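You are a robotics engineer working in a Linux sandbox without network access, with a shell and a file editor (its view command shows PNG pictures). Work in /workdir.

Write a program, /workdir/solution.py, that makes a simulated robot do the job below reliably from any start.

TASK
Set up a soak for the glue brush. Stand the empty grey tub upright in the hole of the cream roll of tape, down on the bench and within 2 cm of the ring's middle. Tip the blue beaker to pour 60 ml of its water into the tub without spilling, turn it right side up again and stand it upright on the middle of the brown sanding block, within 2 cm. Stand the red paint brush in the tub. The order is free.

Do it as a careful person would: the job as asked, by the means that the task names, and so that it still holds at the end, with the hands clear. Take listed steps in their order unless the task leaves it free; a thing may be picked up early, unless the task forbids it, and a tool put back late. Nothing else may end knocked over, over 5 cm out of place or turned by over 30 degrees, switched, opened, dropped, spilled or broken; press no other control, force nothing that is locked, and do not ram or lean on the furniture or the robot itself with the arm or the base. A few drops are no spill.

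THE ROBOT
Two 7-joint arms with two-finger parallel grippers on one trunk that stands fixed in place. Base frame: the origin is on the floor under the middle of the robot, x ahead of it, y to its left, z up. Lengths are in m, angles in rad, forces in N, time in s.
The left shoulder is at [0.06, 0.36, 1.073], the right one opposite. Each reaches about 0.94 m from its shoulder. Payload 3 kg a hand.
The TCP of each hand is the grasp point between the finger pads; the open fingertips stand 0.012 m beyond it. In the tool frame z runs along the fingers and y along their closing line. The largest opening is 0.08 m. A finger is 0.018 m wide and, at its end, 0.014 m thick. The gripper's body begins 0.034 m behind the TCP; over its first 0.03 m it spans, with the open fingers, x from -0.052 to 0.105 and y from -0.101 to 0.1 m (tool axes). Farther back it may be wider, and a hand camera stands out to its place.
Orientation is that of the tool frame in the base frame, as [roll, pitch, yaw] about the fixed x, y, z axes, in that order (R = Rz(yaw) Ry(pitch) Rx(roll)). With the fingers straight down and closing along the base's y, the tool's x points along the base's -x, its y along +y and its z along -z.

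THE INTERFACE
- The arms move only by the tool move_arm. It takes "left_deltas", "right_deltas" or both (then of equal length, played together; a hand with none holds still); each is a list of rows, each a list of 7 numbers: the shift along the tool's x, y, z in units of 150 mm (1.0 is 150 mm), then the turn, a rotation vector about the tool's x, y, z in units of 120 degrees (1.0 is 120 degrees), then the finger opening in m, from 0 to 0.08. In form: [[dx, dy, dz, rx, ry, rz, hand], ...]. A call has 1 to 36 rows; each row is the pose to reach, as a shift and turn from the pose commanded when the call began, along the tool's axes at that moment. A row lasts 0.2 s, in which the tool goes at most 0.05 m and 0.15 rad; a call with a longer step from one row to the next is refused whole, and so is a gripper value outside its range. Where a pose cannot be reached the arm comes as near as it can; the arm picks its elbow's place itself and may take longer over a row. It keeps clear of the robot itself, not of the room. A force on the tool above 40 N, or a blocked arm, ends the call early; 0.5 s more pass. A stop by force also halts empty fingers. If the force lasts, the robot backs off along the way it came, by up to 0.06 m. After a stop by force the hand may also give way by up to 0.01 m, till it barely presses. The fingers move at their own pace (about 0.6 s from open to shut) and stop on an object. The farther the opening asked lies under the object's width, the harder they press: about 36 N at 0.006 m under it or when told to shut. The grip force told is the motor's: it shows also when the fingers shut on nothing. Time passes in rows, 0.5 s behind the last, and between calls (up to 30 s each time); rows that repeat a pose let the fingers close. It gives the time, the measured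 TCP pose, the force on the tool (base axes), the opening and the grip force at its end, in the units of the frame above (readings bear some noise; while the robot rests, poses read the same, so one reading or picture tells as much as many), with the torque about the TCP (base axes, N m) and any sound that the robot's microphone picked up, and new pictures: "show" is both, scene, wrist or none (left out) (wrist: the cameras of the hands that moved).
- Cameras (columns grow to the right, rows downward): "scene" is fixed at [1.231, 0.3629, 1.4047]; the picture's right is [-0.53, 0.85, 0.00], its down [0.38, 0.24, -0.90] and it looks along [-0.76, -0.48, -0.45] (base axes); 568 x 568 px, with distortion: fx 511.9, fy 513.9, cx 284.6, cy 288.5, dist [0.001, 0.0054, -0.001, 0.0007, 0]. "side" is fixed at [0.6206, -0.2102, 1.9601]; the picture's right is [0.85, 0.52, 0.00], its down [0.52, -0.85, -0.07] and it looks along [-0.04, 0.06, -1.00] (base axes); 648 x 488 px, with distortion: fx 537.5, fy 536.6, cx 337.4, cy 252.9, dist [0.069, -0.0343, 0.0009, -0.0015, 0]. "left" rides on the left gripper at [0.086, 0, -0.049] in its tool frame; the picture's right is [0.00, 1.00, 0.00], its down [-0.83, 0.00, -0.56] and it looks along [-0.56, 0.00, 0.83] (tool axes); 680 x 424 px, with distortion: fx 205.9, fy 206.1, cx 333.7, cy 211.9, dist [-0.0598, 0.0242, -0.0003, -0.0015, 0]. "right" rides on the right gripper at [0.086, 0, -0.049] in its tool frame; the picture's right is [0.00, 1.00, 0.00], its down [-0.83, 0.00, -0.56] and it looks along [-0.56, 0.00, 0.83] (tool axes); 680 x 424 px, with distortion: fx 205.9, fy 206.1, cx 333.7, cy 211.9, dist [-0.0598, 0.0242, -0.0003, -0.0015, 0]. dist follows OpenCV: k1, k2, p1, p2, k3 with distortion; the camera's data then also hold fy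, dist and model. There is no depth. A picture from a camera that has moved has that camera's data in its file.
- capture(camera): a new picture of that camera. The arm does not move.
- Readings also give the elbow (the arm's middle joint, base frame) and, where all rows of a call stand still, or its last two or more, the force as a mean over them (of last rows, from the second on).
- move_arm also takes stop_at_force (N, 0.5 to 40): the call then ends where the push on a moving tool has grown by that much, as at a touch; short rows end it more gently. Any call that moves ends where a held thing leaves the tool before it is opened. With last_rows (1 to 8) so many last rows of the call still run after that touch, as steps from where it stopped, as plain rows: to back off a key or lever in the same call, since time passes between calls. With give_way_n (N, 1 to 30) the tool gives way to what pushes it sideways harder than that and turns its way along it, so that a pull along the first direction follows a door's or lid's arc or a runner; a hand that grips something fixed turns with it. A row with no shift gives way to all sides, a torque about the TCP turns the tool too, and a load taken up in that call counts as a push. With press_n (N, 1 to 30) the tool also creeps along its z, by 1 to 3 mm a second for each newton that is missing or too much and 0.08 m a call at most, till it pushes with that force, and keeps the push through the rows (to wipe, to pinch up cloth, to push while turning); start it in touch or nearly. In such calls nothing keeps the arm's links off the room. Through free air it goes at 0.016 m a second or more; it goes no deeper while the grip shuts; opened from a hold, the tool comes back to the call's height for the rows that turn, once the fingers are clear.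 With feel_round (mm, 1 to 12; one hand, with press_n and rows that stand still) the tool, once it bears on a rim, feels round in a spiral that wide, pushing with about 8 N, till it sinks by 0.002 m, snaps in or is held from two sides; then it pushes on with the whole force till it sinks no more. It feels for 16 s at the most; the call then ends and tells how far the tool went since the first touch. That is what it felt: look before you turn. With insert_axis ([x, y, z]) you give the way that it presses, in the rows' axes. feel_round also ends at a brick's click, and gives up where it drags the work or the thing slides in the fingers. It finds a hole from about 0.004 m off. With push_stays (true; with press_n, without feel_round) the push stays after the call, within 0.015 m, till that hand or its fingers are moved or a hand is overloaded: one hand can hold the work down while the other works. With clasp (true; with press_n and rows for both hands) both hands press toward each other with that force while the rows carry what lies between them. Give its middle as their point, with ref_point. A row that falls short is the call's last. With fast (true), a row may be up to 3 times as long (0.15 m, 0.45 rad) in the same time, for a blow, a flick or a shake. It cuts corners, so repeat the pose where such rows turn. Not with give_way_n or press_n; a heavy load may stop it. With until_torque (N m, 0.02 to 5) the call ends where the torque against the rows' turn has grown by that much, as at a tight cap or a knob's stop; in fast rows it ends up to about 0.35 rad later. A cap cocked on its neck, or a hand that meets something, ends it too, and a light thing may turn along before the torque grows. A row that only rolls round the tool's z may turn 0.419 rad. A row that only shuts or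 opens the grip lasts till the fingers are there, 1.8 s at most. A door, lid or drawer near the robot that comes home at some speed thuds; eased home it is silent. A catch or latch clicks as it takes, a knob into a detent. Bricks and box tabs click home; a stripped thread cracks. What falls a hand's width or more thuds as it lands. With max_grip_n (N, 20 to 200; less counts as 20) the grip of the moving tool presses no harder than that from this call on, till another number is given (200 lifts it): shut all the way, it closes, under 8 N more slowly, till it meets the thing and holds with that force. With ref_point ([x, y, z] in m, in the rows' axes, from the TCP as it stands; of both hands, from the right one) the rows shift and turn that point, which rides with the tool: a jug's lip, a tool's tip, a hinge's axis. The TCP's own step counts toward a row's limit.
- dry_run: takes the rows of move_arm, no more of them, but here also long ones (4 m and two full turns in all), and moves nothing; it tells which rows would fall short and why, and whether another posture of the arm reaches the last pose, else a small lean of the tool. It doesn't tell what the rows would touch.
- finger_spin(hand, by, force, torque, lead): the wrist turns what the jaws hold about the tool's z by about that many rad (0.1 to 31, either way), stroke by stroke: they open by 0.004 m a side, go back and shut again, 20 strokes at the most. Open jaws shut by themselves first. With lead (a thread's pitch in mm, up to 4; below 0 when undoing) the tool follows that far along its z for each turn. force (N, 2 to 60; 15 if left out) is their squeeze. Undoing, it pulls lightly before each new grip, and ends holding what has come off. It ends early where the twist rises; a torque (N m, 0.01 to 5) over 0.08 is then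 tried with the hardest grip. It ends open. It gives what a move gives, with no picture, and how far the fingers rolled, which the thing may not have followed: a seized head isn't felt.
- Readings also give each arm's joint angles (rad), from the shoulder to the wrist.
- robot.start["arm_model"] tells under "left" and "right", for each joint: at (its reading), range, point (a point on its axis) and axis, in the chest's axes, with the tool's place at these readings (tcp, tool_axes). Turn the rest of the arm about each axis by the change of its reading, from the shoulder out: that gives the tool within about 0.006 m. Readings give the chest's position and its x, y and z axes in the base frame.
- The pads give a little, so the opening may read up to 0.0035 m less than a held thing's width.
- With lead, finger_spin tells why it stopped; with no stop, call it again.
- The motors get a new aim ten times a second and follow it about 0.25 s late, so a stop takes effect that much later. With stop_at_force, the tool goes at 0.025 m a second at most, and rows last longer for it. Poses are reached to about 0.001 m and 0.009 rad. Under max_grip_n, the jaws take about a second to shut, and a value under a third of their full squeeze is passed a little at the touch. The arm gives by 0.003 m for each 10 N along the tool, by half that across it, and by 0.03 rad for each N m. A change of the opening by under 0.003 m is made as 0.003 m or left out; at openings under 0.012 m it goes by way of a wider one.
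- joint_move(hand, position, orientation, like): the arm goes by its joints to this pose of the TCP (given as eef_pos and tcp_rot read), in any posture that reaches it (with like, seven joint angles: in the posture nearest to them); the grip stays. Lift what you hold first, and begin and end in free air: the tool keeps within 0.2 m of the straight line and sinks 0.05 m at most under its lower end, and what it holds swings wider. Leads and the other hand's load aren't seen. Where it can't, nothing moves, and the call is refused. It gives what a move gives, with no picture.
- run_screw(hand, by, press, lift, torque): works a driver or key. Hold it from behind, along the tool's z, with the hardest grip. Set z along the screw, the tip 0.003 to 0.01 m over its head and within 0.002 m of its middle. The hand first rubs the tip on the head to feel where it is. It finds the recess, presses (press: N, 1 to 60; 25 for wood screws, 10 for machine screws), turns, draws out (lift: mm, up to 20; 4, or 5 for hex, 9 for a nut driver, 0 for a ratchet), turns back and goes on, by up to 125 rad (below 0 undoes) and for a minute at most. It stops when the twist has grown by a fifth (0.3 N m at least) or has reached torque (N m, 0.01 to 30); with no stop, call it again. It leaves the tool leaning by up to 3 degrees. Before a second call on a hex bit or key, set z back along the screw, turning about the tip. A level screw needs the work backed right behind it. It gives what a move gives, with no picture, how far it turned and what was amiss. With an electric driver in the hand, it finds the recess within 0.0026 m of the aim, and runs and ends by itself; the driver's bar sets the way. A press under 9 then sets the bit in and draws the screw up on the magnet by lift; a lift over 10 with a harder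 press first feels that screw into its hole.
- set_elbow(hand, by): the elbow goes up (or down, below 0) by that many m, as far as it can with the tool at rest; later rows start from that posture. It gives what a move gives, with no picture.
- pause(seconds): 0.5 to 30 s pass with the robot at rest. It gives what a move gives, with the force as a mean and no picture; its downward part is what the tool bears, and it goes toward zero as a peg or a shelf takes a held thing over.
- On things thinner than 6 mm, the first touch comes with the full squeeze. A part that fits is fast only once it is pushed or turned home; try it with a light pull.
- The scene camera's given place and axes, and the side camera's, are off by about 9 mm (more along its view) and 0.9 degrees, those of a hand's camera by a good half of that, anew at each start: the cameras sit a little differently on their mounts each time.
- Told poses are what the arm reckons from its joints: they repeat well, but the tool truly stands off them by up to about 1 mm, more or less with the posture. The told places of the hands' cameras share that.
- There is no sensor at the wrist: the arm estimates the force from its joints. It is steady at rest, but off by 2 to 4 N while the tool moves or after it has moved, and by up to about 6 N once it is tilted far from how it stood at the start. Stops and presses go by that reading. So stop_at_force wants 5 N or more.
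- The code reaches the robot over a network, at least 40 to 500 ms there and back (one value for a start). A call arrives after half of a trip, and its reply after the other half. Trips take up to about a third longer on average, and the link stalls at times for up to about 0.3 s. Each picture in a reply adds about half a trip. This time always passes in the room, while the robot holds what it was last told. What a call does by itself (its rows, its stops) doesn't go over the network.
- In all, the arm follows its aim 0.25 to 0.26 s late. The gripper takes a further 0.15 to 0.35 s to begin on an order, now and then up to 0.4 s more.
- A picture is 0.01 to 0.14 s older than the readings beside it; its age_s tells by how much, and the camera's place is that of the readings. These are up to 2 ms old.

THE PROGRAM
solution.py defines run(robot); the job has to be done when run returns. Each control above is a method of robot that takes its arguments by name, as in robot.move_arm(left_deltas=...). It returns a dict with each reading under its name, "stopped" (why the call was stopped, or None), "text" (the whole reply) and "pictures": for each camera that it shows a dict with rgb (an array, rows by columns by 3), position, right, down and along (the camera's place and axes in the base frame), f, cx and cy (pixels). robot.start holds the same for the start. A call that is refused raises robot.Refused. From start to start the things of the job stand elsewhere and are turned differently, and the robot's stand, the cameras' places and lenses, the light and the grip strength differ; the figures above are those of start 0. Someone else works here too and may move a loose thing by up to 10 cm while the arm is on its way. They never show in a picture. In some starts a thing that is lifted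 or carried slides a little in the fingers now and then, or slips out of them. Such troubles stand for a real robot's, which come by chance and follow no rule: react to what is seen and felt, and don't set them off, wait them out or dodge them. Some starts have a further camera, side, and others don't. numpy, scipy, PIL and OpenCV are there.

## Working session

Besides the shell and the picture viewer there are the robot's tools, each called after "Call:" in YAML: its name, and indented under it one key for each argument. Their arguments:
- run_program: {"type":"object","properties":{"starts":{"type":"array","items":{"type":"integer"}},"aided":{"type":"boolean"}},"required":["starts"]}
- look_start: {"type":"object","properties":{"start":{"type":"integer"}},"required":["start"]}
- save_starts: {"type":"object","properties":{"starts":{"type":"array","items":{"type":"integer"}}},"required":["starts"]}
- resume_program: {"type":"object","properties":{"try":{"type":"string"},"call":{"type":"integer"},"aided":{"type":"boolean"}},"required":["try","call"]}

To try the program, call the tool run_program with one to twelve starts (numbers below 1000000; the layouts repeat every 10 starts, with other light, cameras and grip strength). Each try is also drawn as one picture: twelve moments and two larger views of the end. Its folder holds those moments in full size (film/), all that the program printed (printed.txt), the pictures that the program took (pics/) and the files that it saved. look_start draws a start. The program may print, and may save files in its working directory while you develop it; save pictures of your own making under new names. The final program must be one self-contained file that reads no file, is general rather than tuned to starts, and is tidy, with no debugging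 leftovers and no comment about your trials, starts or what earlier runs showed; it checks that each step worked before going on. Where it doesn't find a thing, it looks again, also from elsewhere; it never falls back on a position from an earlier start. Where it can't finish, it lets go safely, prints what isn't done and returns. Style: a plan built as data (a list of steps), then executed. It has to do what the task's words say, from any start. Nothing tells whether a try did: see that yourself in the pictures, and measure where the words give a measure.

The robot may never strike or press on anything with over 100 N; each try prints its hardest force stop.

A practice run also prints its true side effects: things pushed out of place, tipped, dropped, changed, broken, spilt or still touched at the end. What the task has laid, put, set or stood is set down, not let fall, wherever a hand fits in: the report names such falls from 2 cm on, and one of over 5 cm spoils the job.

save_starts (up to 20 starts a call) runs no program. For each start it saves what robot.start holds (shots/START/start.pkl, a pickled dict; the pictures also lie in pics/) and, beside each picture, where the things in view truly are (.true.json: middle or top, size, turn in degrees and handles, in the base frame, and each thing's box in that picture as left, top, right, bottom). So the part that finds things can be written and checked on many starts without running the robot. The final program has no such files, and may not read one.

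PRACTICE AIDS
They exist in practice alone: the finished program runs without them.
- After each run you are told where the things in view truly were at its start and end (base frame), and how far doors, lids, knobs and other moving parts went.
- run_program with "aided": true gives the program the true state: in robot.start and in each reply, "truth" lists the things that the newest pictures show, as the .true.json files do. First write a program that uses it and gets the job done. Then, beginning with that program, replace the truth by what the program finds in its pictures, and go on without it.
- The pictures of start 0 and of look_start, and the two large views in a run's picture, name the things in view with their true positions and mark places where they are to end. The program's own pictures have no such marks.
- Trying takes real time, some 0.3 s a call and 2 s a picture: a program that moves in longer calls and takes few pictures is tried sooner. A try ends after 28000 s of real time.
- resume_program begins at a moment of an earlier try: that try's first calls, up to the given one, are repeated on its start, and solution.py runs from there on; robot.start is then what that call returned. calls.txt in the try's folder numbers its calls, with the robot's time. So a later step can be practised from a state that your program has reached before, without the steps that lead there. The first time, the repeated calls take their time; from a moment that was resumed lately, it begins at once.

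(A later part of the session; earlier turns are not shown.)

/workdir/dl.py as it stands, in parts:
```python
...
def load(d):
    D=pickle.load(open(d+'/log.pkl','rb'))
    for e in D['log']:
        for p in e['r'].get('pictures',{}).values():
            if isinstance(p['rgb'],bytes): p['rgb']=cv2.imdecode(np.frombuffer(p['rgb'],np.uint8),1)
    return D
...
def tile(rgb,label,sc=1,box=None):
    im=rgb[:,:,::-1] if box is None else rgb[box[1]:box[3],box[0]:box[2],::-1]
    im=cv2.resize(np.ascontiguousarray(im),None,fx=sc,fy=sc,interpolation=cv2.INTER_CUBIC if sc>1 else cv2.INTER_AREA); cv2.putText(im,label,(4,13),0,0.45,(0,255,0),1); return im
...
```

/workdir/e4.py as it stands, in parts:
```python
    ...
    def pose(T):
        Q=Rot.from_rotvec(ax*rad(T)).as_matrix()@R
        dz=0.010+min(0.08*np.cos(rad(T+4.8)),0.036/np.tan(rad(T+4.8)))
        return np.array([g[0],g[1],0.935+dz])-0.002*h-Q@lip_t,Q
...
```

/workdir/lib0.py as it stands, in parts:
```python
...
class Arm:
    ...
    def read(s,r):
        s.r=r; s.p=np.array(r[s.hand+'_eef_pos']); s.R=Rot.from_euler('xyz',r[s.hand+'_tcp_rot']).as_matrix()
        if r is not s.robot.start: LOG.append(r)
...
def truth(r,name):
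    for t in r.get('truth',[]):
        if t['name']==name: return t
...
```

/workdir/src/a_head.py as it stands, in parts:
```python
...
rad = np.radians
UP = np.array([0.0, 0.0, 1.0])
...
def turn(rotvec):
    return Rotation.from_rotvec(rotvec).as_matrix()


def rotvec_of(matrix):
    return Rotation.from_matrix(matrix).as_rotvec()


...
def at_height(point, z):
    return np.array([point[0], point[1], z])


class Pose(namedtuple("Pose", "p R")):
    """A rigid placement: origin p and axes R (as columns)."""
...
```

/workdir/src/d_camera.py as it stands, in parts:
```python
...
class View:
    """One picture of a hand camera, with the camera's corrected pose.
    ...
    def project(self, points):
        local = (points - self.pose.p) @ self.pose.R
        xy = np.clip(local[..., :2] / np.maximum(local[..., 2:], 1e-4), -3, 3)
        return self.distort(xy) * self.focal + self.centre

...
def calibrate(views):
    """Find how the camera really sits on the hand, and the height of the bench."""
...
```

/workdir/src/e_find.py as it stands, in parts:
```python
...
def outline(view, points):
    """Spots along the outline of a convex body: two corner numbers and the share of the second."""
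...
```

Call:
run_program:
  starts: [21,22,23,24,25,26,27,28,29]
  aided: true

```text
start 21: the program ran to its end; ended at 268 s after 155 calls; force stops 0; side effects: none; picture: runs/014_start21/film.png
truly, at the start (base frame, m): glue tub middle [0.752, -0.197, 0.893], turned 58.0 degrees; workbench top top [0.952, 0.0, 0.85], turned -180.0 degrees; water beaker middle [0.596, 0.187, 0.89], turned 160.0 degrees; sanding block middle [0.741, 0.338, 0.865], turned -36.0 degrees; paint brush middle [0.711, -0.558, 0.857], turned 106.0 degrees; masking tape middle [0.678, 0.038, 0.862], turned -180.0 degrees
truly, at the end (base frame, m): glue tub middle [0.679, 0.038, 0.893], turned 58.0 degrees; workbench top top [0.952, 0.0, 0.85], turned -180.0 degrees; water beaker middle [0.74, 0.339, 0.92], turned -178.0 degrees; sanding block middle [0.741, 0.338, 0.865], turned -36.0 degrees; paint brush middle [0.696, 0.023, 0.929], turned 139.0 degrees
truly, parts that move: left bench drawer slides from 0 (shut) to 380 (open) mm: 0 at the start, 0 to 0 on the way, 0 at the end; right cam lock turns from 0 (shut) to 185 (open) degrees: 0 at the start, 0 to 0 on the way, 0 at the end; drawer box right wheel turns from 0 (shut) to 360 (open) degrees: 0 at the start, 0 to 0 on the way, 0 at the end; direction switch slides from 0 (shut) to 12 (open) mm: 0 at the start, 0 to 0 on the way, 0 at the end; side panel runner roller turns from 0 (shut) to 360 (open) degrees: 0 at the start, 0 to 0 on the way, 0 at the end; screwdriver bit turns from 0 (shut) to 360 (open) degrees: 0 at the start, 0 to 0 on the way, 0 at the end; clutch collar turns from 0 (shut) to 315 (open) degrees: 315 at the start, 315 to 315 on the way, 315 at the end; screwdriver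 trigger slides from 0 (shut) to 7 (open) mm: -0 at the start, -0 to -0 on the way, -0 at the end
Setback in 'pour 60 ml into the tub': the left arm was stopped: stopped in row 16 (left hand): the held thing left the tool; the commanded pose is now the measured one
Poured 59.9 ml.
All done.

start 22: the program ran to its end; ended at 298 s after 180 calls; force stops 0; side effects: none; picture: runs/014_start22/film.png
truly, at the start (base frame, m): glue tub middle [0.72, -0.164, 0.893], turned 66.0 degrees; workbench top top [1.002, 0.0, 0.85], turned -180.0 degrees; water beaker middle [0.721, 0.095, 0.89], turned 94.0 degrees; sanding block middle [0.753, 0.368, 0.865], turned 165.0 degrees; paint brush middle [0.683, -0.342, 0.857], turned -176.0 degrees; masking tape middle [0.663, -0.015, 0.862], turned -180.0 degrees
truly, at the end (base frame, m): glue tub middle [0.663, -0.015, 0.893], turned 66.0 degrees; workbench top top [1.002, 0.0, 0.85], turned -180.0 degrees; water beaker middle [0.751, 0.367, 0.92], turned 115.0 degrees; sanding block middle [0.753, 0.368, 0.865], turned 165.0 degrees; paint brush middle [0.684, -0.025, 0.929], turned 155.0 degrees
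truly, parts that move: left bench drawer slides from 0 (shut) to 380 (open) mm: 0 at the start, 0 to 0 on the way, 0 at the end; drawer box right wheel turns from 0 (shut) to 360 (open) degrees: 0 at the start, 0 to 0 on the way, 0 at the end; right cam lock turns from 0 (shut) to 185 (open) degrees: 0 at the start, 0 to 0 on the way, 0 at the end; side panel runner roller turns from 0 (shut) to 360 (open) degrees: 0 at the start, 0 to 0 on the way, 0 at the end; right bench drawer slides from 0 (shut) to 380 (open) mm: 0 at the start, 0 to 0 on the way, 0 at the end; screwdriver bit turns from 0 (shut) to 360 (open) degrees: 0 at the start, 0 to 0 on the way, 0 at the end; clutch collar turns from 0 (shut) to 315 (open) degrees: 315 at the start, 315 to 315 on the way, 315 at the end; direction switch slides from 0 (shut) to 12 (open) mm: 0 at the start, 0 to 0 on the way, 0 at the end
Poured 61.5 ml.
Setback in 'stand the brush in the tub': the brush has been moved
Setback in 'stand the brush in the tub': the brush has been moved
Setback in 'stand the brush in the tub': the brush has been moved
All done.

start 23: the program ran to its end; ended at 330 s after 183 calls; force stops 0; side effects: none; picture: runs/014_start23/film.png
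truly, at the start (base frame, m): glue tub middle [0.685, -0.196, 0.893], turned -149.0 degrees; workbench top top [0.902, -0.05, 0.85], turned -180.0 degrees; water beaker middle [0.581, 0.157, 0.89], turned 87.0 degrees; sanding block middle [0.618, 0.279, 0.865], turned 110.0 degrees; paint brush middle [0.599, -0.568, 0.857], turned 47.0 degrees; drawer knob middle [0.867, -0.385, 0.871], turned -89.0 degrees; inspection sticker middle [0.823, -0.485, 0.862], turned -83.0 degrees; masking tape middle [0.687, 0.105, 0.862], turned -180.0 degrees; side panel runner roller middle [0.818, -0.186, 0.868], turned to 0.0 degrees (shut 0.0, open 360.0); plain drawer front middle [0.867, -0.385, 0.856], turned -89.0 degrees
truly, at the end (base frame, m): glue tub middle [0.684, 0.104, 0.893], turned -146.0 degrees; workbench top top [0.902, -0.05, 0.85], turned -180.0 degrees; water beaker middle [0.612, 0.282, 0.92], turned 67.0 degrees; sanding block middle [0.618, 0.279, 0.865], turned 110.0 degrees; paint brush middle [0.705, 0.092, 0.929], turned 150.0 degrees; right cam lock middle [0.919, 0.503, 1.118], turned to 0.0 degrees (shut 0.0, open 185.0); inspection sticker middle [0.823, -0.485, 0.862], turned -83.0 degrees
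truly, parts that move: side panel runner roller turns from 0 (shut) to 360 (open) degrees: 0 at the start, 0 to 0 on the way, 0 at the end; right cam lock turns from 0 (shut) to 185 (open) degrees: 0 at the start, 0 to 0 on the way, 0 at the end; left bench drawer slides from 0 (shut) to 380 (open) mm: 0 at the start, 0 to 0 on the way, 0 at the end; drawer box right wheel turns from 0 (shut) to 360 (open) degrees: 0 at the start, 0 to 0 on the way, 0 at the end; direction switch slides from 0 (shut) to 12 (open) mm: 0 at the start, 0 to 0 on the way, 0 at the end; clutch collar turns from 0 (shut) to 315 (open) degrees: 315 at the start, 315 to 315 on the way, 315 at the end; screwdriver trigger slides from 0 (shut) to 7 (open) mm: -0 at the start, -0 to -0 on the way, -0 at the end; screwdriver bit turns from 0 (shut) to 360 (open) degrees: 0 at the start, 0 to 0 on the way, 0 at the end
Setback in 'stand the tub in the ring': the tub has been moved
Poured 58.8 ml.
All done.

start 24: the program ran to its end; ended at 206 s after 134 calls; force stops 0; side effects: none; picture: runs/014_start24/film.png
truly, at the start (base frame, m): glue tub middle [0.694, -0.231, 0.893], turned 87.0 degrees; workbench top top [0.902, 0.0, 0.85], turned -180.0 degrees; water beaker middle [0.69, 0.104, 0.89], turned 179.0 degrees; sanding block middle [0.596, 0.343, 0.865], turned -20.0 degrees; paint brush middle [0.638, -0.538, 0.857], turned 94.0 degrees; masking tape middle [0.553, 0.117, 0.862], turned 180.0 degrees
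truly, at the end (base frame, m): glue tub middle [0.694, -0.231, 0.893], turned 87.0 degrees; workbench top top [0.902, 0.0, 0.85], turned -180.0 degrees; water beaker middle [0.69, 0.104, 0.89], turned 179.0 degrees; sanding block middle [0.596, 0.343, 0.865], turned -20.0 degrees; paint brush middle [0.638, -0.538, 0.857], turned 94.0 degrees; inspection sticker middle [0.823, -0.435, 0.862], turned -83.0 degrees; right cam lock middle [0.919, 0.553, 1.118], turned to 0.0 degrees (shut 0.0, open 185.0); masking tape middle [0.553, 0.117, 0.862], turned 180.0 degrees
truly, parts that move: right cam lock turns from 0 (shut) to 185 (open) degrees: 0 at the start, 0 to 0 on the way, 0 at the end; left bench drawer slides from 0 (shut) to 380 (open) mm: 0 at the start, 0 to 0 on the way, 0 at the end; drawer box right wheel turns from 0 (shut) to 360 (open) degrees: 0 at the start, 0 to 0 on the way, 0 at the end; side panel runner roller turns from 0 (shut) to 360 (open) degrees: 0 at the start, 0 to 0 on the way, 0 at the end; clutch collar turns from 0 (shut) to 315 (open) degrees: 315 at the start, 315 to 315 on the way, 315 at the end; screwdriver bit turns from 0 (shut) to 360 (open) degrees: 0 at the start, 0 to 0 on the way, 0 at the end; direction switch slides from 0 (shut) to 12 (open) mm: 0 at the start, 0 to 0 on the way, 0 at the end; screwdriver trigger slides from 0 (shut) to 7 (open) mm: -0 at the start, -0 to -0 on the way, -0 at the end
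Setback in 'stand the tub in the ring': the tub is no longer where it was
Setback in 'stand the tub in the ring': the tub is no longer where it was
Setback in 'stand the tub in the ring': the tub is no longer where it was
Setback in 'stand the tub in the ring': the tub is no longer where it was
Setback in 'stand the tub in the ring': the tub is no longer where it was
Not done: stand the tub in the ring; pour 60 ml into the tub; stand the beaker on the block; stand the brush in the tub

start 25: the program ran to its end; ended at 308 s after 151 calls; force stops 0; side effects: none; picture: runs/014_start25/film.png
truly, at the start (base frame, m): glue tub middle [0.765, -0.289, 0.893], turned -102.0 degrees; workbench top top [1.002, -0.05, 0.85], turned -180.0 degrees; water beaker middle [0.681, 0.081, 0.89], turned 123.0 degrees; sanding block middle [0.796, 0.331, 0.865], turned 75.0 degrees; paint brush middle [0.712, -0.454, 0.857], turned 177.0 degrees
truly, at the end (base frame, m): glue tub middle [0.713, -0.073, 0.893], turned -174.0 degrees; workbench top top [1.002, -0.05, 0.85], turned -180.0 degrees; water beaker middle [0.794, 0.33, 0.92], turned 156.0 degrees; sanding block middle [0.796, 0.331, 0.865], turned 75.0 degrees; paint brush middle [0.729, -0.09, 0.929], turned 135.0 degrees
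truly, parts that move: left bench drawer slides from 0 (shut) to 380 (open) mm: 0 at the start, 0 to 0 on the way, 0 at the end; drawer box right wheel turns from 0 (shut) to 360 (open) degrees: 0 at the start, 0 to 0 on the way, 0 at the end; right cam lock turns from 0 (shut) to 185 (open) degrees: 0 at the start, 0 to 0 on the way, 0 at the end; side panel runner roller turns from 0 (shut) to 360 (open) degrees: 0 at the start, 0 to 0 on the way, 0 at the end; right bench drawer slides from 0 (shut) to 380 (open) mm: 0 at the start, 0 to 0 on the way, 0 at the end; screwdriver bit turns from 0 (shut) to 360 (open) degrees: 0 at the start, 0 to 0 on the way, 0 at the end; clutch collar turns from 0 (shut) to 315 (open) degrees: 315 at the start, 315 to 315 on the way, 315 at the end; screwdriver trigger slides from 0 (shut) to 7 (open) mm: -0 at the start, -0 to -0 on the way, -0 at the end
Setback in 'stand the tub in the ring': the right arm was stopped: stopped in row 7 (right hand): the held thing left the tool; the commanded pose is now the measured one
Poured 59.7 ml.
All done.

start 26: the program ran to its end; ended at 329 s after 181 calls; force stops 0; side effects: masking was pushed out of place; picture: runs/014_start26/film.png
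truly, at the start (base frame, m): glue tub middle [0.586, -0.205, 0.893], turned 20.0 degrees; workbench top top [0.902, 0.0, 0.85], turned -180.0 degrees; water beaker middle [0.718, 0.094, 0.89], turned -173.0 degrees; sanding block middle [0.653, 0.35, 0.865], turned -56.0 degrees; paint brush middle [0.549, -0.455, 0.857], turned -123.0 degrees
truly, at the end (base frame, m): glue tub middle [0.725, -0.024, 0.893], turned 21.0 degrees; workbench top top [0.902, 0.0, 0.85], turned -180.0 degrees; water beaker middle [0.652, 0.349, 0.92], turned -144.0 degrees; sanding block middle [0.653, 0.35, 0.865], turned -56.0 degrees; paint brush middle [0.73, -0.001, 0.929], turned -102.0 degrees; inspection sticker middle [0.823, -0.435, 0.862], turned -83.0 degrees
truly, parts that move: right cam lock turns from 0 (shut) to 185 (open) degrees: 0 at the start, 0 to 0 on the way, 0 at the end; left bench drawer slides from 0 (shut) to 380 (open) mm: 0 at the start, 0 to 0 on the way, 0 at the end; drawer box right wheel turns from 0 (shut) to 360 (open) degrees: 0 at the start, 0 to 0 on the way, 0 at the end; direction switch slides from 0 (shut) to 12 (open) mm: 0 at the start, 0 to 0 on the way, 0 at the end; side panel runner roller turns from 0 (shut) to 360 (open) degrees: 0 at the start, 0 to 0 on the way, -0 at the end; clutch collar turns from 0 (shut) to 315 (open) degrees: 315 at the start, 315 to 315 on the way, 315 at the end; screwdriver bit turns from 0 (shut) to 360 (open) degrees: 0 at the start, 0 to 0 on the way, 0 at the end; screwdriver trigger slides from 0 (shut) to 7 (open) mm: -0 at the start, -0 to -0 on the way, -0 at the end
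Setback in 'stand the tub in the ring': the ring has been moved
Setback in 'stand the tub in the ring': the right arm was stopped: stopped in row 7 (right hand): the held thing left the tool; the commanded pose is now the measured one
Poured 59.4 ml.
All done.

start 27: the program ran to its end; ended at 245 s after 154 calls; force stops 0; side effects: none; picture: runs/014_start27/film.png
truly, at the start (base frame, m): glue tub middle [0.63, -0.183, 0.893], turned -88.0 degrees; workbench top top [0.902, 0.0, 0.85], turned -180.0 degrees; water beaker middle [0.542, 0.224, 0.89], turned -121.0 degrees; sanding block middle [0.567, 0.37, 0.865], turned 165.0 degrees; paint brush middle [0.609, -0.356, 0.857], turned 102.0 degrees; masking tape middle [0.678, -0.066, 0.862], turned -180.0 degrees; runner screw middle [0.822, 0.11, 0.86], turned -91.0 degrees; drawer knob middle [0.867, -0.335, 0.871], turned -89.0 degrees
truly, at the end (base frame, m): glue tub middle [0.679, -0.066, 0.893], turned -89.0 degrees; workbench top top [0.902, 0.0, 0.85], turned -180.0 degrees; water beaker middle [0.566, 0.368, 0.92], turned -114.0 degrees; sanding block middle [0.567, 0.37, 0.865], turned 165.0 degrees; paint brush middle [0.691, -0.086, 0.929], turned 122.0 degrees; inspection sticker middle [0.823, -0.435, 0.862], turned -83.0 degrees; right cam lock middle [0.919, 0.553, 1.118], turned to 0.0 degrees (shut 0.0, open 185.0)
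truly, parts that move: right cam lock turns from 0 (shut) to 185 (open) degrees: 0 at the start, 0 to 0 on the way, 0 at the end; left bench drawer slides from 0 (shut) to 380 (open) mm: 0 at the start, 0 to 0 on the way, 0 at the end; drawer box right wheel turns from 0 (shut) to 360 (open) degrees: 0 at the start, 0 to 0 on the way, 0 at the end; side panel runner roller turns from 0 (shut) to 360 (open) degrees: 0 at the start, 0 to 0 on the way, 0 at the end; clutch collar turns from 0 (shut) to 315 (open) degrees: 315 at the start, 315 to 315 on the way, 315 at the end; screwdriver bit turns from 0 (shut) to 360 (open) degrees: 0 at the start, 0 to 0 on the way, 0 at the end; direction switch slides from 0 (shut) to 12 (open) mm: 0 at the start, 0 to 0 on the way, 0 at the end; right bench drawer slides from 0 (shut) to 380 (open) mm: 0 at the start, 0 to 0 on the way, 0 at the end
Setback in 'stand the tub in the ring': the tub has been moved
Poured 58.6 ml.
All done.

start 28: the program ran to its end; ended at 227 s after 127 calls; force stops 0; side effects: none; picture: runs/014_start28/film.png
truly, at the start (base frame, m): glue tub middle [0.742, -0.163, 0.893], turned 143.0 degrees; workbench top top [0.952, 0.0, 0.85], turned -180.0 degrees; water beaker middle [0.752, 0.145, 0.89], turned -100.0 degrees; sanding block middle [0.655, 0.365, 0.865], turned 26.0 degrees; paint brush middle [0.72, -0.337, 0.857], turned -112.0 degrees; masking tape middle [0.73, -0.015, 0.862], turned -180.0 degrees; drawer knob middle [0.917, -0.335, 0.871], turned -89.0 degrees
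truly, at the end (base frame, m): glue tub middle [0.729, -0.013, 0.893], turned 141.0 degrees; workbench top top [0.952, 0.0, 0.85], turned -180.0 degrees; water beaker middle [0.655, 0.364, 0.92], turned -78.0 degrees; sanding block middle [0.655, 0.365, 0.865], turned 26.0 degrees; paint brush middle [0.73, 0.01, 0.929], turned -93.0 degrees
truly, parts that move: left bench drawer slides from 0 (shut) to 380 (open) mm: 0 at the start, 0 to 0 on the way, 0 at the end; right cam lock turns from 0 (shut) to 185 (open) degrees: 0 at the start, 0 to 0 on the way, 0 at the end; drawer box right wheel turns from 0 (shut) to 360 (open) degrees: 0 at the start, 0 to 0 on the way, 0 at the end; side panel runner roller turns from 0 (shut) to 360 (open) degrees: 0 at the start, 0 to 0 on the way, 0 at the end; screwdriver bit turns from 0 (shut) to 360 (open) degrees: 0 at the start, 0 to 0 on the way, 0 at the end; clutch collar turns from 0 (shut) to 315 (open) degrees: 315 at the start, 315 to 315 on the way, 315 at the end; direction switch slides from 0 (shut) to 12 (open) mm: 0 at the start, 0 to 0 on the way, 0 at the end; screwdriver trigger slides from 0 (shut) to 7 (open) mm: -0 at the start, -0 to -0 on the way, -0 at the end
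Poured 60.5 ml.
All done.

start 29: the program ran to its end; ended at 289 s after 160 calls; force stops 0; side effects: none; picture: runs/014_start29/film.png
truly, at the start (base frame, m): glue tub middle [0.796, -0.156, 0.893], turned -160.0 degrees; workbench top top [1.002, 0.05, 0.85], turned 180.0 degrees; water beaker middle [0.74, 0.307, 0.89], turned -84.0 degrees; sanding block middle [0.809, 0.442, 0.865], turned 111.0 degrees; paint brush middle [0.66, -0.394, 0.857], turned 82.0 degrees; masking tape middle [0.7, -0.02, 0.862], turned 180.0 degrees
truly, at the end (base frame, m): glue tub middle [0.701, -0.021, 0.893], turned -156.0 degrees; workbench top top [1.002, 0.05, 0.85], turned 180.0 degrees; water beaker middle [0.808, 0.443, 0.92], turned -54.0 degrees; sanding block middle [0.809, 0.442, 0.865], turned 111.0 degrees; paint brush middle [0.711, -0.042, 0.929], turned 115.0 degrees
truly, parts that move: left bench drawer slides from 0 (shut) to 380 (open) mm: 0 at the start, 0 to 0 on the way, 0 at the end; drawer box right wheel turns from 0 (shut) to 360 (open) degrees: 0 at the start, 0 to 0 on the way, 0 at the end; right cam lock turns from 0 (shut) to 185 (open) degrees: 0 at the start, 0 to 0 on the way, 0 at the end; direction switch slides from 0 (shut) to 12 (open) mm: 0 at the start, 0 to 0 on the way, 0 at the end; side panel runner roller turns from 0 (shut) to 360 (open) degrees: 0 at the start, 0 to 0 on the way, 0 at the end; right bench drawer slides from 0 (shut) to 380 (open) mm: 0 at the start, 0 to 0 on the way, 0 at the end; screwdriver bit turns from 0 (shut) to 360 (open) degrees: 0 at the start, 0 to 0 on the way, 0 at the end; clutch collar turns from 0 (shut) to 315 (open) degrees: 315 at the start, 315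 to 315 on the way, 315 at the end
Setback in 'stand the tub in the ring': the tub has been moved
Setback in 'pour 60 ml into the tub': the left arm was stopped: stopped in row 17 (left hand): the held thing left the tool; the commanded pose is now the measured one
Poured 62.3 ml.
All done.
```

```bash
cd /workdir && cat > sh.sh <<'E'
#!/bin/bash
# usage: sh.sh dir from to
sed 's/ q=\[[^]]*\]//; s/off=\[[^]]*\] //; s/; the commanded pose.*//' $1/dbg.txt | awk -v a=${2:-0} -v b=${3:-9999} '/^[0-9]/{n=$1} n>=a&&n<=b' | cut -c1-${4:-170} | awk '/ picture$/{p=$1; next} {if(p&&/^   /){print "[" p "]" $0; p=""} else print}'
E
chmod +x sh.sh; ./sh.sh runs/014_start24 22 48; echo; ./sh.sh runs/014_start26 22 100
```

```text
23 take_tub r t=49.0 [ 0.4997 -0.45    1.1504] o=0.0801 g=0.0 F=[-0.6, 1.7, 1.8] []
24 take_tub l t=51.3 [0.5523 0.1191 1.0559] o=0.0801 g=0.0 F=[0.7, -1.1, -0.2] []
[25]   spot ring again [0.5545 0.1173 0.8559] support 0.50 seen 1.00 moved 2.6
   spot ring search [0.5511 0.1182 0.8552] score 0.64 support 0.57 seen 1.00
26 take_tub l t=54.9 [0.5517 0.118  1.0956] o=0.0801 g=0.1 F=[2.2, 0.2, -2.5] []
27 take_tub l t=55.8 [0.5517 0.118  1.0955] o=0.0801 g=0.0 F=[2.2, 0.2, -2.4] []
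28 take_tub l t=58.2 [0.5007 0.4485 1.1498] o=0.0801 g=0.0 F=[1.5, 0.1, -1.1] []
29 take_tub r t=60.9 [ 0.6922 -0.2337  1.0561] o=0.0801 g=0.1 F=[-2.9, 1.8, -1.5] []
[30]   spot tub again [ 0.6929 -0.232   0.8554] support 0.68 seen 1.00 moved 0.9
31 take_tub r t=63.6 [ 0.6926 -0.2322  1.062 ] o=0.0801 g=0.0 F=[-2.9, 1.5, 0.4] []
[32]   spot tub again [ 0.6931 -0.2317  0.8554] support 0.68 seen 1.00 moved 0.3
33 take_tub r t=65.8 [ 0.6934 -0.2324  0.9968] o=0.0801 g=0.1 F=[-0.3, 0.1, -1.1] []
[34]   spot tub again [ 0.6922 -0.2312  0.8543] support 0.53 seen 1.00 moved 1.0
   spot tub search [ 0.69   -0.2335  0.8549] score 0.51 support 0.58 seen 1.00
35 take_tub r t=67.7 [ 0.6902 -0.2335  0.9637] o=0.0801 g=0.2 F=[-0.2, 1.0, -0.5] []
[36]   spot tub again [ 0.6916 -0.2312  0.854 ] support 0.37 seen 1.00 moved 2.8
   spot tub search [ 0.686  -0.2365  0.8557] score 0.47 support 0.38 seen 1.00
SETBACK the tub is no longer where it was
37 let_go r t=69.6 [ 0.6902 -0.2334  0.9639] o=0.0801 g=0.0 F=[-0.1, 1.0, -0.5] []
38 let_go r t=71.9 [ 0.6896 -0.2335  1.004 ] o=0.0801 g=0.0 F=[0.0, 1.3, -1.1] []
39 let_go r t=73.5 [ 0.6899 -0.2338  1.0563] o=0.0801 g=0.1 F=[0.7, 2.3, -1.8] []
40 tub r t=74.7 [ 0.6898 -0.234   1.0562] o=0.0801 g=0.1 F=[-1.1, 2.0, -2.1] []
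[41]   spot tub again [ 0.6929 -0.232   0.8553] support 0.64 seen 1.00 moved 3.3
42 tub r t=77.5 [ 0.6896 -0.2339  1.0958] o=0.0801 g=0.1 F=[-1.0, 1.2, -1.8] []
43 tub r t=78.4 [ 0.6896 -0.2339  1.0955] o=0.0801 g=0.1 F=[-1.0, 1.3, -1.9] []
44 tub r t=81.1 [ 0.5006 -0.4497  1.1498] o=0.0801 g=0.1 F=[-1.6, -0.6, -0.4] []
45 tub l t=83.5 [0.551  0.1189 1.0557] o=0.0801 g=0.0 F=[0.6, -0.3, -0.7] []
[46]   spot ring again [0.5513 0.1179 0.8552] support 0.52 seen 1.00 moved 0.4
   spot ring search [0.5513 0.1179 0.8552] score 0.62 support 0.54 seen 1.00
47 take_tub l t=85.6 [0.5507 0.1181 1.056 ] o=0.0801 g=0.0 F=[0.8, 0.1, -1.6] []
[48]   spot ring again [0.5548 0.1169 0.8559] support 0.50 seen 1.00 moved 3.6
   spot ring search [0.5512 0.1182 0.8552] score 0.61 support 0.54 seen 1.00

23 take_tub r t=50.4 [ 0.7059 -0.1118  1.0502] o=0.08 g=0.0 F=[-0.2, -0.5, 0.3] []
[24]   spot ring again [ 0.7055 -0.1122  0.85  ] support 0.77 seen 1.00 moved 0.6
25 take_tub r t=53.0 [ 0.5863 -0.2039  1.0502] o=0.08 g=0.0 F=[-0.2, -0.2, 0.6] []
[26]   spot tub again [ 0.5855 -0.2043  0.8497] support 0.94 seen 1.00 moved 0.6
27 take_tub r t=55.4 [ 0.5855 -0.2044  1.0558] o=0.08 g=0.0 F=[-0.2, -0.8, -0.6] []
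[28]   spot tub again [ 0.5858 -0.2042  0.8496] support 0.87 seen 1.00 moved 0.3
29 take_tub r t=57.7 [ 0.5855 -0.204   0.9908] o=0.08 g=0.1 F=[0.3, 0.0, 0.6] []
[30]   spot tub again [ 0.5855 -0.2042  0.8495] support 0.84 seen 1.00 moved 0.3
31 take_tub r t=59.6 [ 0.5856 -0.2044  0.9581] o=0.08 g=0.1 F=[-1.1, -0.3, 0.5] []
[32]   spot tub again [ 0.5858 -0.2043  0.8493] support 0.73 seen 1.00 moved 0.3
33 take_tub r t=61.5 [ 0.5857 -0.2043  0.9583] o=0.08 g=0.0 F=[-0.9, -0.7, 0.5] []
34 take_tub r t=64.0 [ 0.5857 -0.2047  0.916 ] o=0.08 g=0.0 F=[-1.6, -1.0, 0.5] []
35 take_tub r t=65.9 [ 0.5858 -0.2047  0.9161] o=0.0745 g=21.0 F=[-1.3, -1.2, 0.4] []
[36]   watch tub [-0.   0.5 65.6] turn 0.8 support 0.80
37 seat_tub r t=69.0 [ 0.5864 -0.2043  0.9612] o=0.0734 g=21.0 F=[-1.7, -0.8, -0.5] []
[38]   watch tub [ 0.9  0.2 55.9] turn 1.7 support 0.44
39 seat_tub r t=73.0 [ 0.7054 -0.1122  0.9505] o=0.0733 g=20.7 F=[-1.1, -0.9, 0.5] []
[40]   watch tub [ 2.2  0.1 51.1] turn 1.6 support 0.55
   spot ring again [ 0.7056 -0.1139  0.8497] support 0.29 seen 0.61 moved 1.7
   spot ring search [ 0.7239 -0.0225  0.8497] score 0.31 support 0.90 seen 0.76
SETBACK the ring has been moved
41 let_go r t=77.5 [ 0.5866 -0.2051  0.9604] o=0.0733 g=21.2 F=[-1.1, -0.8, -0.4] []
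42 let_go r t=79.1 [ 0.5867 -0.2039  0.9409] o=0.0733 g=20.2 F=[-0.1, -1.3, 9.2] []
43 let_go r t=80.5 [ 0.5873 -0.2041  0.9402] o=0.0734 g=21.1 F=[-0.6, -0.7, 1.0] ["stopped in row 1 (right hand): the force on the tool changed by as much as was asked
44 let_go r t=82.5 [ 0.5857 -0.2039  0.9404] o=0.08 g=0.0 F=[-0.7, -1.2, 0.3] []
45 let_go r t=85.0 [ 0.5836 -0.2042  0.9808] o=0.08 g=0.0 F=[-0.7, 0.5, -0.2] []
46 let_go r t=86.8 [ 0.5838 -0.2037  1.0497] o=0.08 g=0.0 F=[-0.3, 0.0, -0.1] []
47 tub r t=88.3 [ 0.5875 -0.2037  1.0502] o=0.08 g=0.1 F=[-1.5, -0.8, 0.6] []
[48]   spot tub again [ 0.587  -0.2046  0.889 ] support 0.24 seen 1.00 moved 0.7
   spot tub search [ 0.5845 -0.2041  0.8495] score 0.78 support 0.91 seen 1.00
49 tub r t=91.3 [ 0.7018 -0.0335  1.0495] o=0.08 g=0.1 F=[-0.4, -1.7, -0.9] []
[50]   spot ring again [ 0.7238 -0.0224  0.8497] support 0.72 seen 1.00 moved 0.1
51 take_tub r t=93.0 [ 0.7019 -0.0337  1.0498] o=0.08 g=0.0 F=[-0.4, -1.6, -0.7] []
[52]   spot ring again [ 0.7239 -0.0224  0.8498] support 0.69 seen 1.00 moved 0.0
53 take_tub r t=95.8 [ 0.584  -0.2043  1.0501] o=0.08 g=0.1 F=[-1.6, 0.1, -0.9] []
[54]   spot tub again [ 0.5846 -0.2041  0.8498] support 0.87 seen 1.00 moved 0.0
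55 take_tub r t=98.0 [ 0.5841 -0.2039  1.0556] o=0.08 g=0.1 F=[-0.7, 0.0, 0.2] []
[56]   spot tub again [ 0.5845 -0.2039  0.8496] support 0.89 seen 1.00 moved 0.2
57 take_tub r t=100.5 [ 0.5847 -0.2039  0.9909] o=0.08 g=0.0 F=[-0.7, -0.8, 0.5] []
[58]   spot tub again [ 0.5843 -0.2038  0.8497] support 0.80 seen 1.00 moved 0.2
59 take_tub r t=102.5 [ 0.5843 -0.2039  0.9583] o=0.08 g=0.0 F=[-1.2, -0.6, -0.4] []
[60]   spot tub again [ 0.5844 -0.2039  0.8494] support 0.77 seen 1.00 moved 0.1
61 take_tub r t=104.3 [ 0.5844 -0.204   0.9584] o=0.08 g=0.0 F=[-1.2, -0.5, -0.3] []
62 take_tub r t=106.8 [ 0.5842 -0.2039  0.9162] o=0.08 g=0.0 F=[-0.1, -0.2, 0.6] []
63 take_tub r t=108.6 [ 0.5843 -0.204   0.9163] o=0.0739 g=20.9 F=[0.0, -0.3, 0.6] []
[64]   watch tub [-0.2  0.3 66.7] turn 0.0 support 0.84
65 seat_tub r t=111.6 [ 0.5844 -0.2042  0.9619] o=0.0739 g=21.0 F=[-1.2, 0.1, -1.0] []
[66]   watch tub [-0.6 -0.1 65.6] turn 0.8 support 0.82
67 seat_tub r t=114.4 [ 0.6474 -0.122   0.9605] o=0.0238 g=0.0 F=[-1.2, -0.4, 0.5] ['stopped in row 7 (right hand): the held thing left the tool
SETBACK the right arm was stopped: stopped in row 7 (right hand): the held thing left the tool
68 let_go r t=116.4 [ 0.6474 -0.122   0.9605] o=0.0794 g=0.0 F=[-1.2, -0.1, 0.4] []
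69 let_go r t=118.8 [ 0.6478 -0.1222  1.0007] o=0.0794 g=0.1 F=[-0.6, 0.0, 0.0] []
70 let_go r t=120.4 [ 0.6473 -0.1218  1.0496] o=0.0794 g=0.0 F=[-0.5, -0.8, -0.2] []
71 tub r t=121.4 [ 0.6474 -0.1218  1.0496] o=0.0794 g=0.1 F=[-0.1, -0.5, -0.4] []
[72]   spot tub again [ 0.6456 -0.1205  0.8499] support 0.24 seen 1.00 moved 2.3
   spot tub search [ 0.6176 -0.1435  0.8495] score 0.75 support 0.99 seen 1.00
73 tub r t=124.0 [ 0.7018 -0.0328  1.0498] o=0.0794 g=0.0 F=[-0.8, -0.8, 0.4] []
[74]   spot ring again [ 0.7239 -0.0226  0.8498] support 0.70 seen 1.00 moved 0.2
75 take_tub r t=125.5 [ 0.7017 -0.0332  1.05  ] o=0.0794 g=0.0 F=[-0.8, -1.1, 0.3] []
[76]   spot ring again [ 0.7238 -0.0226  0.8498] support 0.71 seen 1.00 moved 0.1
77 take_tub r t=128.2 [ 0.6176 -0.1439  1.0504] o=0.0794 g=0.1 F=[-0.3, -0.7, -0.5] []
[78]   spot tub again [ 0.6175 -0.1435  0.8497] support 0.94 seen 1.00 moved 0.2
79 take_tub r t=130.4 [ 0.6171 -0.1434  1.0559] o=0.0794 g=0.0 F=[-0.2, -1.8, 0.1] []
[80]   spot tub again [ 0.6179 -0.1435  0.8495] support 0.89 seen 1.00 moved 0.4
81 take_tub r t=132.7 [ 0.618  -0.1432  0.9912] o=0.0794 g=0.1 F=[-1.2, -0.2, 1.3] []
[82]   spot tub again [ 0.6179 -0.1435  0.8493] support 0.84 seen 1.00 moved 0.1
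83 take_tub r t=134.7 [ 0.618  -0.1435  0.9574] o=0.0794 g=0.0 F=[-1.3, -1.1, 1.2] []
[84]   spot tub again [ 0.6175 -0.1434  0.8495] support 0.75 seen 1.00 moved 0.3
85 take_tub r t=136.4 [ 0.618  -0.1434  0.9579] o=0.0794 g=0.0 F=[-1.1, -0.9, 0.8] []
86 take_tub r t=138.9 [ 0.6172 -0.1433  0.9161] o=0.0794 g=0.1 F=[-1.1, -1.2, 1.6] []
87 take_tub r t=141.2 [ 0.6173 -0.1433  0.9164] o=0.0754 g=20.8 F=[-1.0, -1.1, 1.6] []
[88]   watch tub [-0.8 -0.1 66.2] turn 0.7 support 0.80
89 seat_tub r t=144.2 [ 0.6179 -0.1435  0.9608] o=0.0754 g=20.7 F=[-0.6, -0.9, -0.7] []
[90]   watch tub [-1.1  0.2 65.7] turn 0.2 support 0.80
91 seat_tub r t=148.0 [ 0.7241 -0.0232  0.9604] o=0.0754 g=21.5 F=[-0.2, -0.7, 0.4] []
[92]   watch tub [-1.2 -0.2 65.3] turn 0.1 support 0.80
   spot ring again [ 0.7239 -0.0225  0.8497] support 0.98 seen 0.60 moved 0.1
93 seat_tub r t=150.1 [ 0.7236 -0.0226  0.947 ] o=0.0754 g=21.0 F=[-0.5, -0.7, 0.3] []
[94]   watch tub [-1.1  0.3 65.5] turn 0.1 support 0.80
   spot ring again [ 0.7239 -0.0225  0.8495] support 0.96 seen 0.61 moved 0.0
95 seat_tub r t=152.4 [ 0.7241 -0.0234  0.9233] o=0.0754 g=21.2 F=[-0.9, -1.5, -0.1] []
96 seat_tub r t=154.9 [ 0.7247 -0.0232  0.9167] o=0.0754 g=20.9 F=[-2.6, -1.9, 5.9] []
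97 seat_tub r t=157.1 [ 0.7246 -0.0232  0.9167] o=0.08 g=0.1 F=[-1.1, -1.2, 0.8] []
98 seat_tub r t=159.6 [ 0.7242 -0.0235  0.9524] o=0.08 g=0.1 F=[-1.4, -1.0, -0.1] []
99 seat_tub r t=161.8 [ 0.7247 -0.0231  1.0491] o=0.08 g=0.1 F=[-0.5, -0.8, -1.0] []
100 tub_is_seated r t=163.2 [ 0.7022 -0.0336  1.05  ] o=0.08 g=0.0 F=[-1.4, -0.7, -0.4] []
```

```bash
cd /workdir && cat data.py dl.py
```

```text
import sys,time,os
for f in os.environ.get('SRC','a_head d_camera e_find').split(): exec(open(f'src/{f}.py').read())
from dl import *
np.set_printoptions(suppress=True,precision=2,linewidth=200)
CAL=pickle.load(open('cal.pkl','rb'))
WOOD=pickle.load(open('wood.pkl','rb'))
NAMES={'glue tub':'tub','masking tape':'ring','water beaker':'beaker','sanding block':'block','paint brush':'brush'}
def views(d):
    D=load(d); s=int(d.split('start')[1]); op={'left':.08,'right':.08}; T={}; out=[]
    for i,e in enumerate(D['log']):
        side=e['side']; op[side]=e['r'].get(side+'_opening',op[side])
        if e['r'].get('pictures'):
            v=View(e['r']['pictures'][side],Pose(*e['pose']),op[side],Pose(*CAL[s,side][0]),WOOD[s,side]); v.tag=e['tag']; v.side=side; v.start=s; v.n=i+1; v.bench=CAL[s,side][1]
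            v.truth={NAMES[t['name']]:t for t in e['r'].get('truth',[]) if t['name'] in NAMES}; out.append(v)
    return out
def tpose(v,n):
    t=v.truth[n]; R=turn(UP*rad(t['yaw']+(180 if n=='brush' else 0)))
    if n=='brush': return Pose(at_height(t['centre'],0.85)-R[:,0]*0.088,R)
    return Pose(np.array(t['centre'])-UP*dict(tub=.0425,ring=.0125,beaker=.04,block=.015)[n],R)

def draw(v,parts,box=None,sc=2,label='',pad=25):
    px=np.vstack([v.project(p.points) for p in parts])
    if box is None:
        c=(px.min(0)+px.max(0))/2; h=max(np.ptp(px,axis=0).max()/2+pad,30); sc=150/h; o=c-h
    M=np.array([[sc,0,-o[0]*sc],[0,sc,-o[1]*sc]]); im=cv2.warpAffine((v.rgb*(0.6+0.4*v.clear[...,None])).astype(np.uint8),M,(300,300),flags=cv2.INTER_CUBIC)
    for p in parts:
        a,b,s=outline(v,p.points)
        for q in v.project(p.points[a]+s*(p.points[b]-p.points[a]))[::2]: cv2.circle(im,tuple(np.round((q-o)*sc*8).astype(int).tolist()),4,(0,255,0),-1,cv2.LINE_AA,3)
    return tile(im,label)
import pickle,cv2,numpy as np,sys,glob
def load(d):
    D=pickle.load(open(d+'/log.pkl','rb'))
    for e in D['log']:
        for p in e['r'].get('pictures',{}).values():
            if isinstance(p['rgb'],bytes): p['rgb']=cv2.imdecode(np.frombuffer(p['rgb'],np.uint8),1)
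    return D
def shots(D): return [(i+1,e) for i,e in enumerate(D['log']) if e['r'].get('pictures')]
def sheet(ims,cols,out='v/a.png'):
    h=max(i.shape[0] for i in ims); w=max(i.shape[1] for i in ims)
    ims=[cv2.copyMakeBorder(i,0,h-i.shape[0],0,w-i.shape[1],0) for i in ims]
    while len(ims)%cols: ims.append(np.zeros_like(ims[0]))
    cv2.imwrite(out,np.vstack([np.hstack(ims[k:k+cols]) for k in range(0,len(ims),cols)]))
def tile(rgb,label,sc=1,box=None):
    im=rgb[:,:,::-1] if box is None else rgb[box[1]:box[3],box[0]:box[2],::-1]
    im=cv2.resize(np.ascontiguousarray(im),None,fx=sc,fy=sc,interpolation=cv2.INTER_CUBIC if sc>1 else cv2.INTER_AREA); cv2.putText(im,label,(4,13),0,0.45,(0,255,0),1); return im
if __name__=='__main__':
    # dl.py dirs(comma) cols scale x0,y0,x1,y1 tags...
    ims=[]
    for d in sys.argv[1].split(','):
      for dd in sorted(glob.glob('runs/'+d)):
        D=load(dd)
        for i,e in shots(D):
            if e['tag'] in sys.argv[5:] or str(i) in sys.argv[5:]:
                ims.append(tile(list(e['r']['pictures'].values())[0]['rgb'],f"{dd.split('start')[1]} {i} {e['tag']}",float(sys.argv[3]),list(map(int,sys.argv[4].split(',')))))
    sheet(ims,int(sys.argv[2]))
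```

```bash
cd /workdir && cat > data2.py <<'E'
import sys,time,os
for f in os.environ.get('SRC','a_head d_camera e_find f_water').split(): exec(open(f'src/{f}.py').read())
from dl import *
np.set_printoptions(suppress=True,precision=2,linewidth=200)
NAMES={'glue tub':'tub','masking tape':'ring','water beaker':'beaker','sanding block':'block','paint brush':'brush'}
def views(d,only=None):
    D=load(d); s=int(d.split('start')[1]); out=[]
    for i,e in enumerate(D['log']):
        side=e['side']
        if 'mount' in e and (only is None or only(i+1,e)):
            v=View(e['r']['pictures'][side],Pose(*e['pose']),e['opening'],Pose(*e['mount']),e['wood']); v.tag=e['tag']; v.side=side; v.start=s; v.n=i+1; v.e=e
            v.truth={NAMES[t['name']]:t for t in e['r'].get('truth',[]) if t['name'] in NAMES}; out.append(v)
    return out
def tpose(v,n):
    t=v.truth[n]; R=turn(UP*rad(t['yaw']+(180 if n=='brush' else 0)))
    if n=='brush': return Pose(at_height(t['centre'],0.85)-R[:,0]*0.088,R)
    return Pose(np.array(t['centre'])-UP*dict(tub=.0425,ring=.0125,beaker=.04,block=.015)[n],R)
def draw(v,parts,label='',pad=25,size=300):
    px=np.vstack([v.project(p.points) for p in parts])
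    c=(px.min(0)+px.max(0))/2; h=max(np.ptp(px,axis=0).max()/2+pad,30); sc=size/2/h; o=c-h
    M=np.array([[sc,0,-o[0]*sc],[0,sc,-o[1]*sc]]); im=cv2.warpAffine((v.rgb*(0.6+0.4*v.clear[...,None])).astype(np.uint8),M,(size,size),flags=cv2.INTER_CUBIC)
    for p in parts:
        a,b,s=outline(v,p.points)
        for q in v.project(p.points[a]+s*(p.points[b]-p.points[a]))[::2]: cv2.circle(im,tuple(np.round((q-o)*sc*8).astype(int).tolist()),4,(0,255,0),-1,cv2.LINE_AA,3)
    return tile(im,label)
E
cat > k1.py <<'E'
from data2 import *
for d in sorted(glob.glob('runs/01[34]_*')):
    V=views(d,lambda n,e:e['tag']=='survey')
    for side in ('left','right'):
        vs=[v for v in V if v.side==side][:5]
        t=time.time(); m,b=calibrate(vs)
        print(d[5:],side,np.round(m.p*1000,1),np.degrees(rotvec_of(m.R)),round(b,4),round(time.time()-t,1))
E
python3 k1.py; python3 dl.py '014_start26' 3 0.65 0,0,680,424 36 38 40 64 66 92
```

```text
013_start20 left [ -3.4  -3.1 -13.1] [-0.21 -0.11 -0.12] 0.8506 0.9
013_start20 right [0.2 1.8 6. ] [-0.66 -0.49 -0.25] 0.85 1.0
014_start21 left [2.3 0.4 3.4] [ 0.03 -0.54  0.  ] 0.851 0.9
014_start21 right [1.8 2.9 5. ] [ 0.19  0.35 -0.58] 0.8496 0.9
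014_start22 left [ 0.1 -5.5 -9.3] [-0.34 -0.31 -0.29] 0.8498 1.0
014_start22 right [-0.8  5.6  9.8] [-0.49  0.7  -0.53] 0.8494 0.9
014_start23 left [ 7.9 -1.2  5.1] [-0.04 -0.06  0.05] 0.8502 0.9
014_start23 right [2.1 1.6 2. ] [-0.26  0.62  0.7 ] 0.8623 1.0
014_start24 left [ -1.1  -4.7 -10.3] [ 0.11  0.52 -0.4 ] 0.8496 1.0
014_start24 right [-0.9  3.3 -3.8] [-0.34 -0.57 -0.21] 0.8622 1.0
014_start25 left [ 3.1  2.1 -8. ] [-0.64  0.36  0.23] 0.8511 1.0
014_start25 right [3.  1.3 5. ] [ 0.04 -0.37 -0.11] 0.8505 1.0
014_start26 left [ 1.7 -0.9 -3.7] [-0.36  0.68  0.12] 0.8503 1.0
014_start26 right [ 0.2  1.7 -9.3] [-0.63 -0.16  0.74] 0.8495 0.9
014_start27 left [-3.4 -1.9  0.1] [-0.28 -0.15  0.48] 0.8507 1.0
014_start27 right [-1.4 -0.4  6.2] [-0.38  0.52 -0.2 ] 0.8495 0.9
014_start28 left [ 3.4  0.4 -0.8] [-0.01  0.12  0.07] 0.8511 1.0
014_start28 right [ 2.2 -5.1 13.9] [-0.11  0.54 -0.55] 0.8501 0.9
014_start29 left [-2.3 -0.5  9.2] [-0.22 -0.25 -0.27] 0.8511 1.0
014_start29 right [-3.  -0.6  1.7] [-0.78 -0.19  0.42] 0.8502 1.0
```

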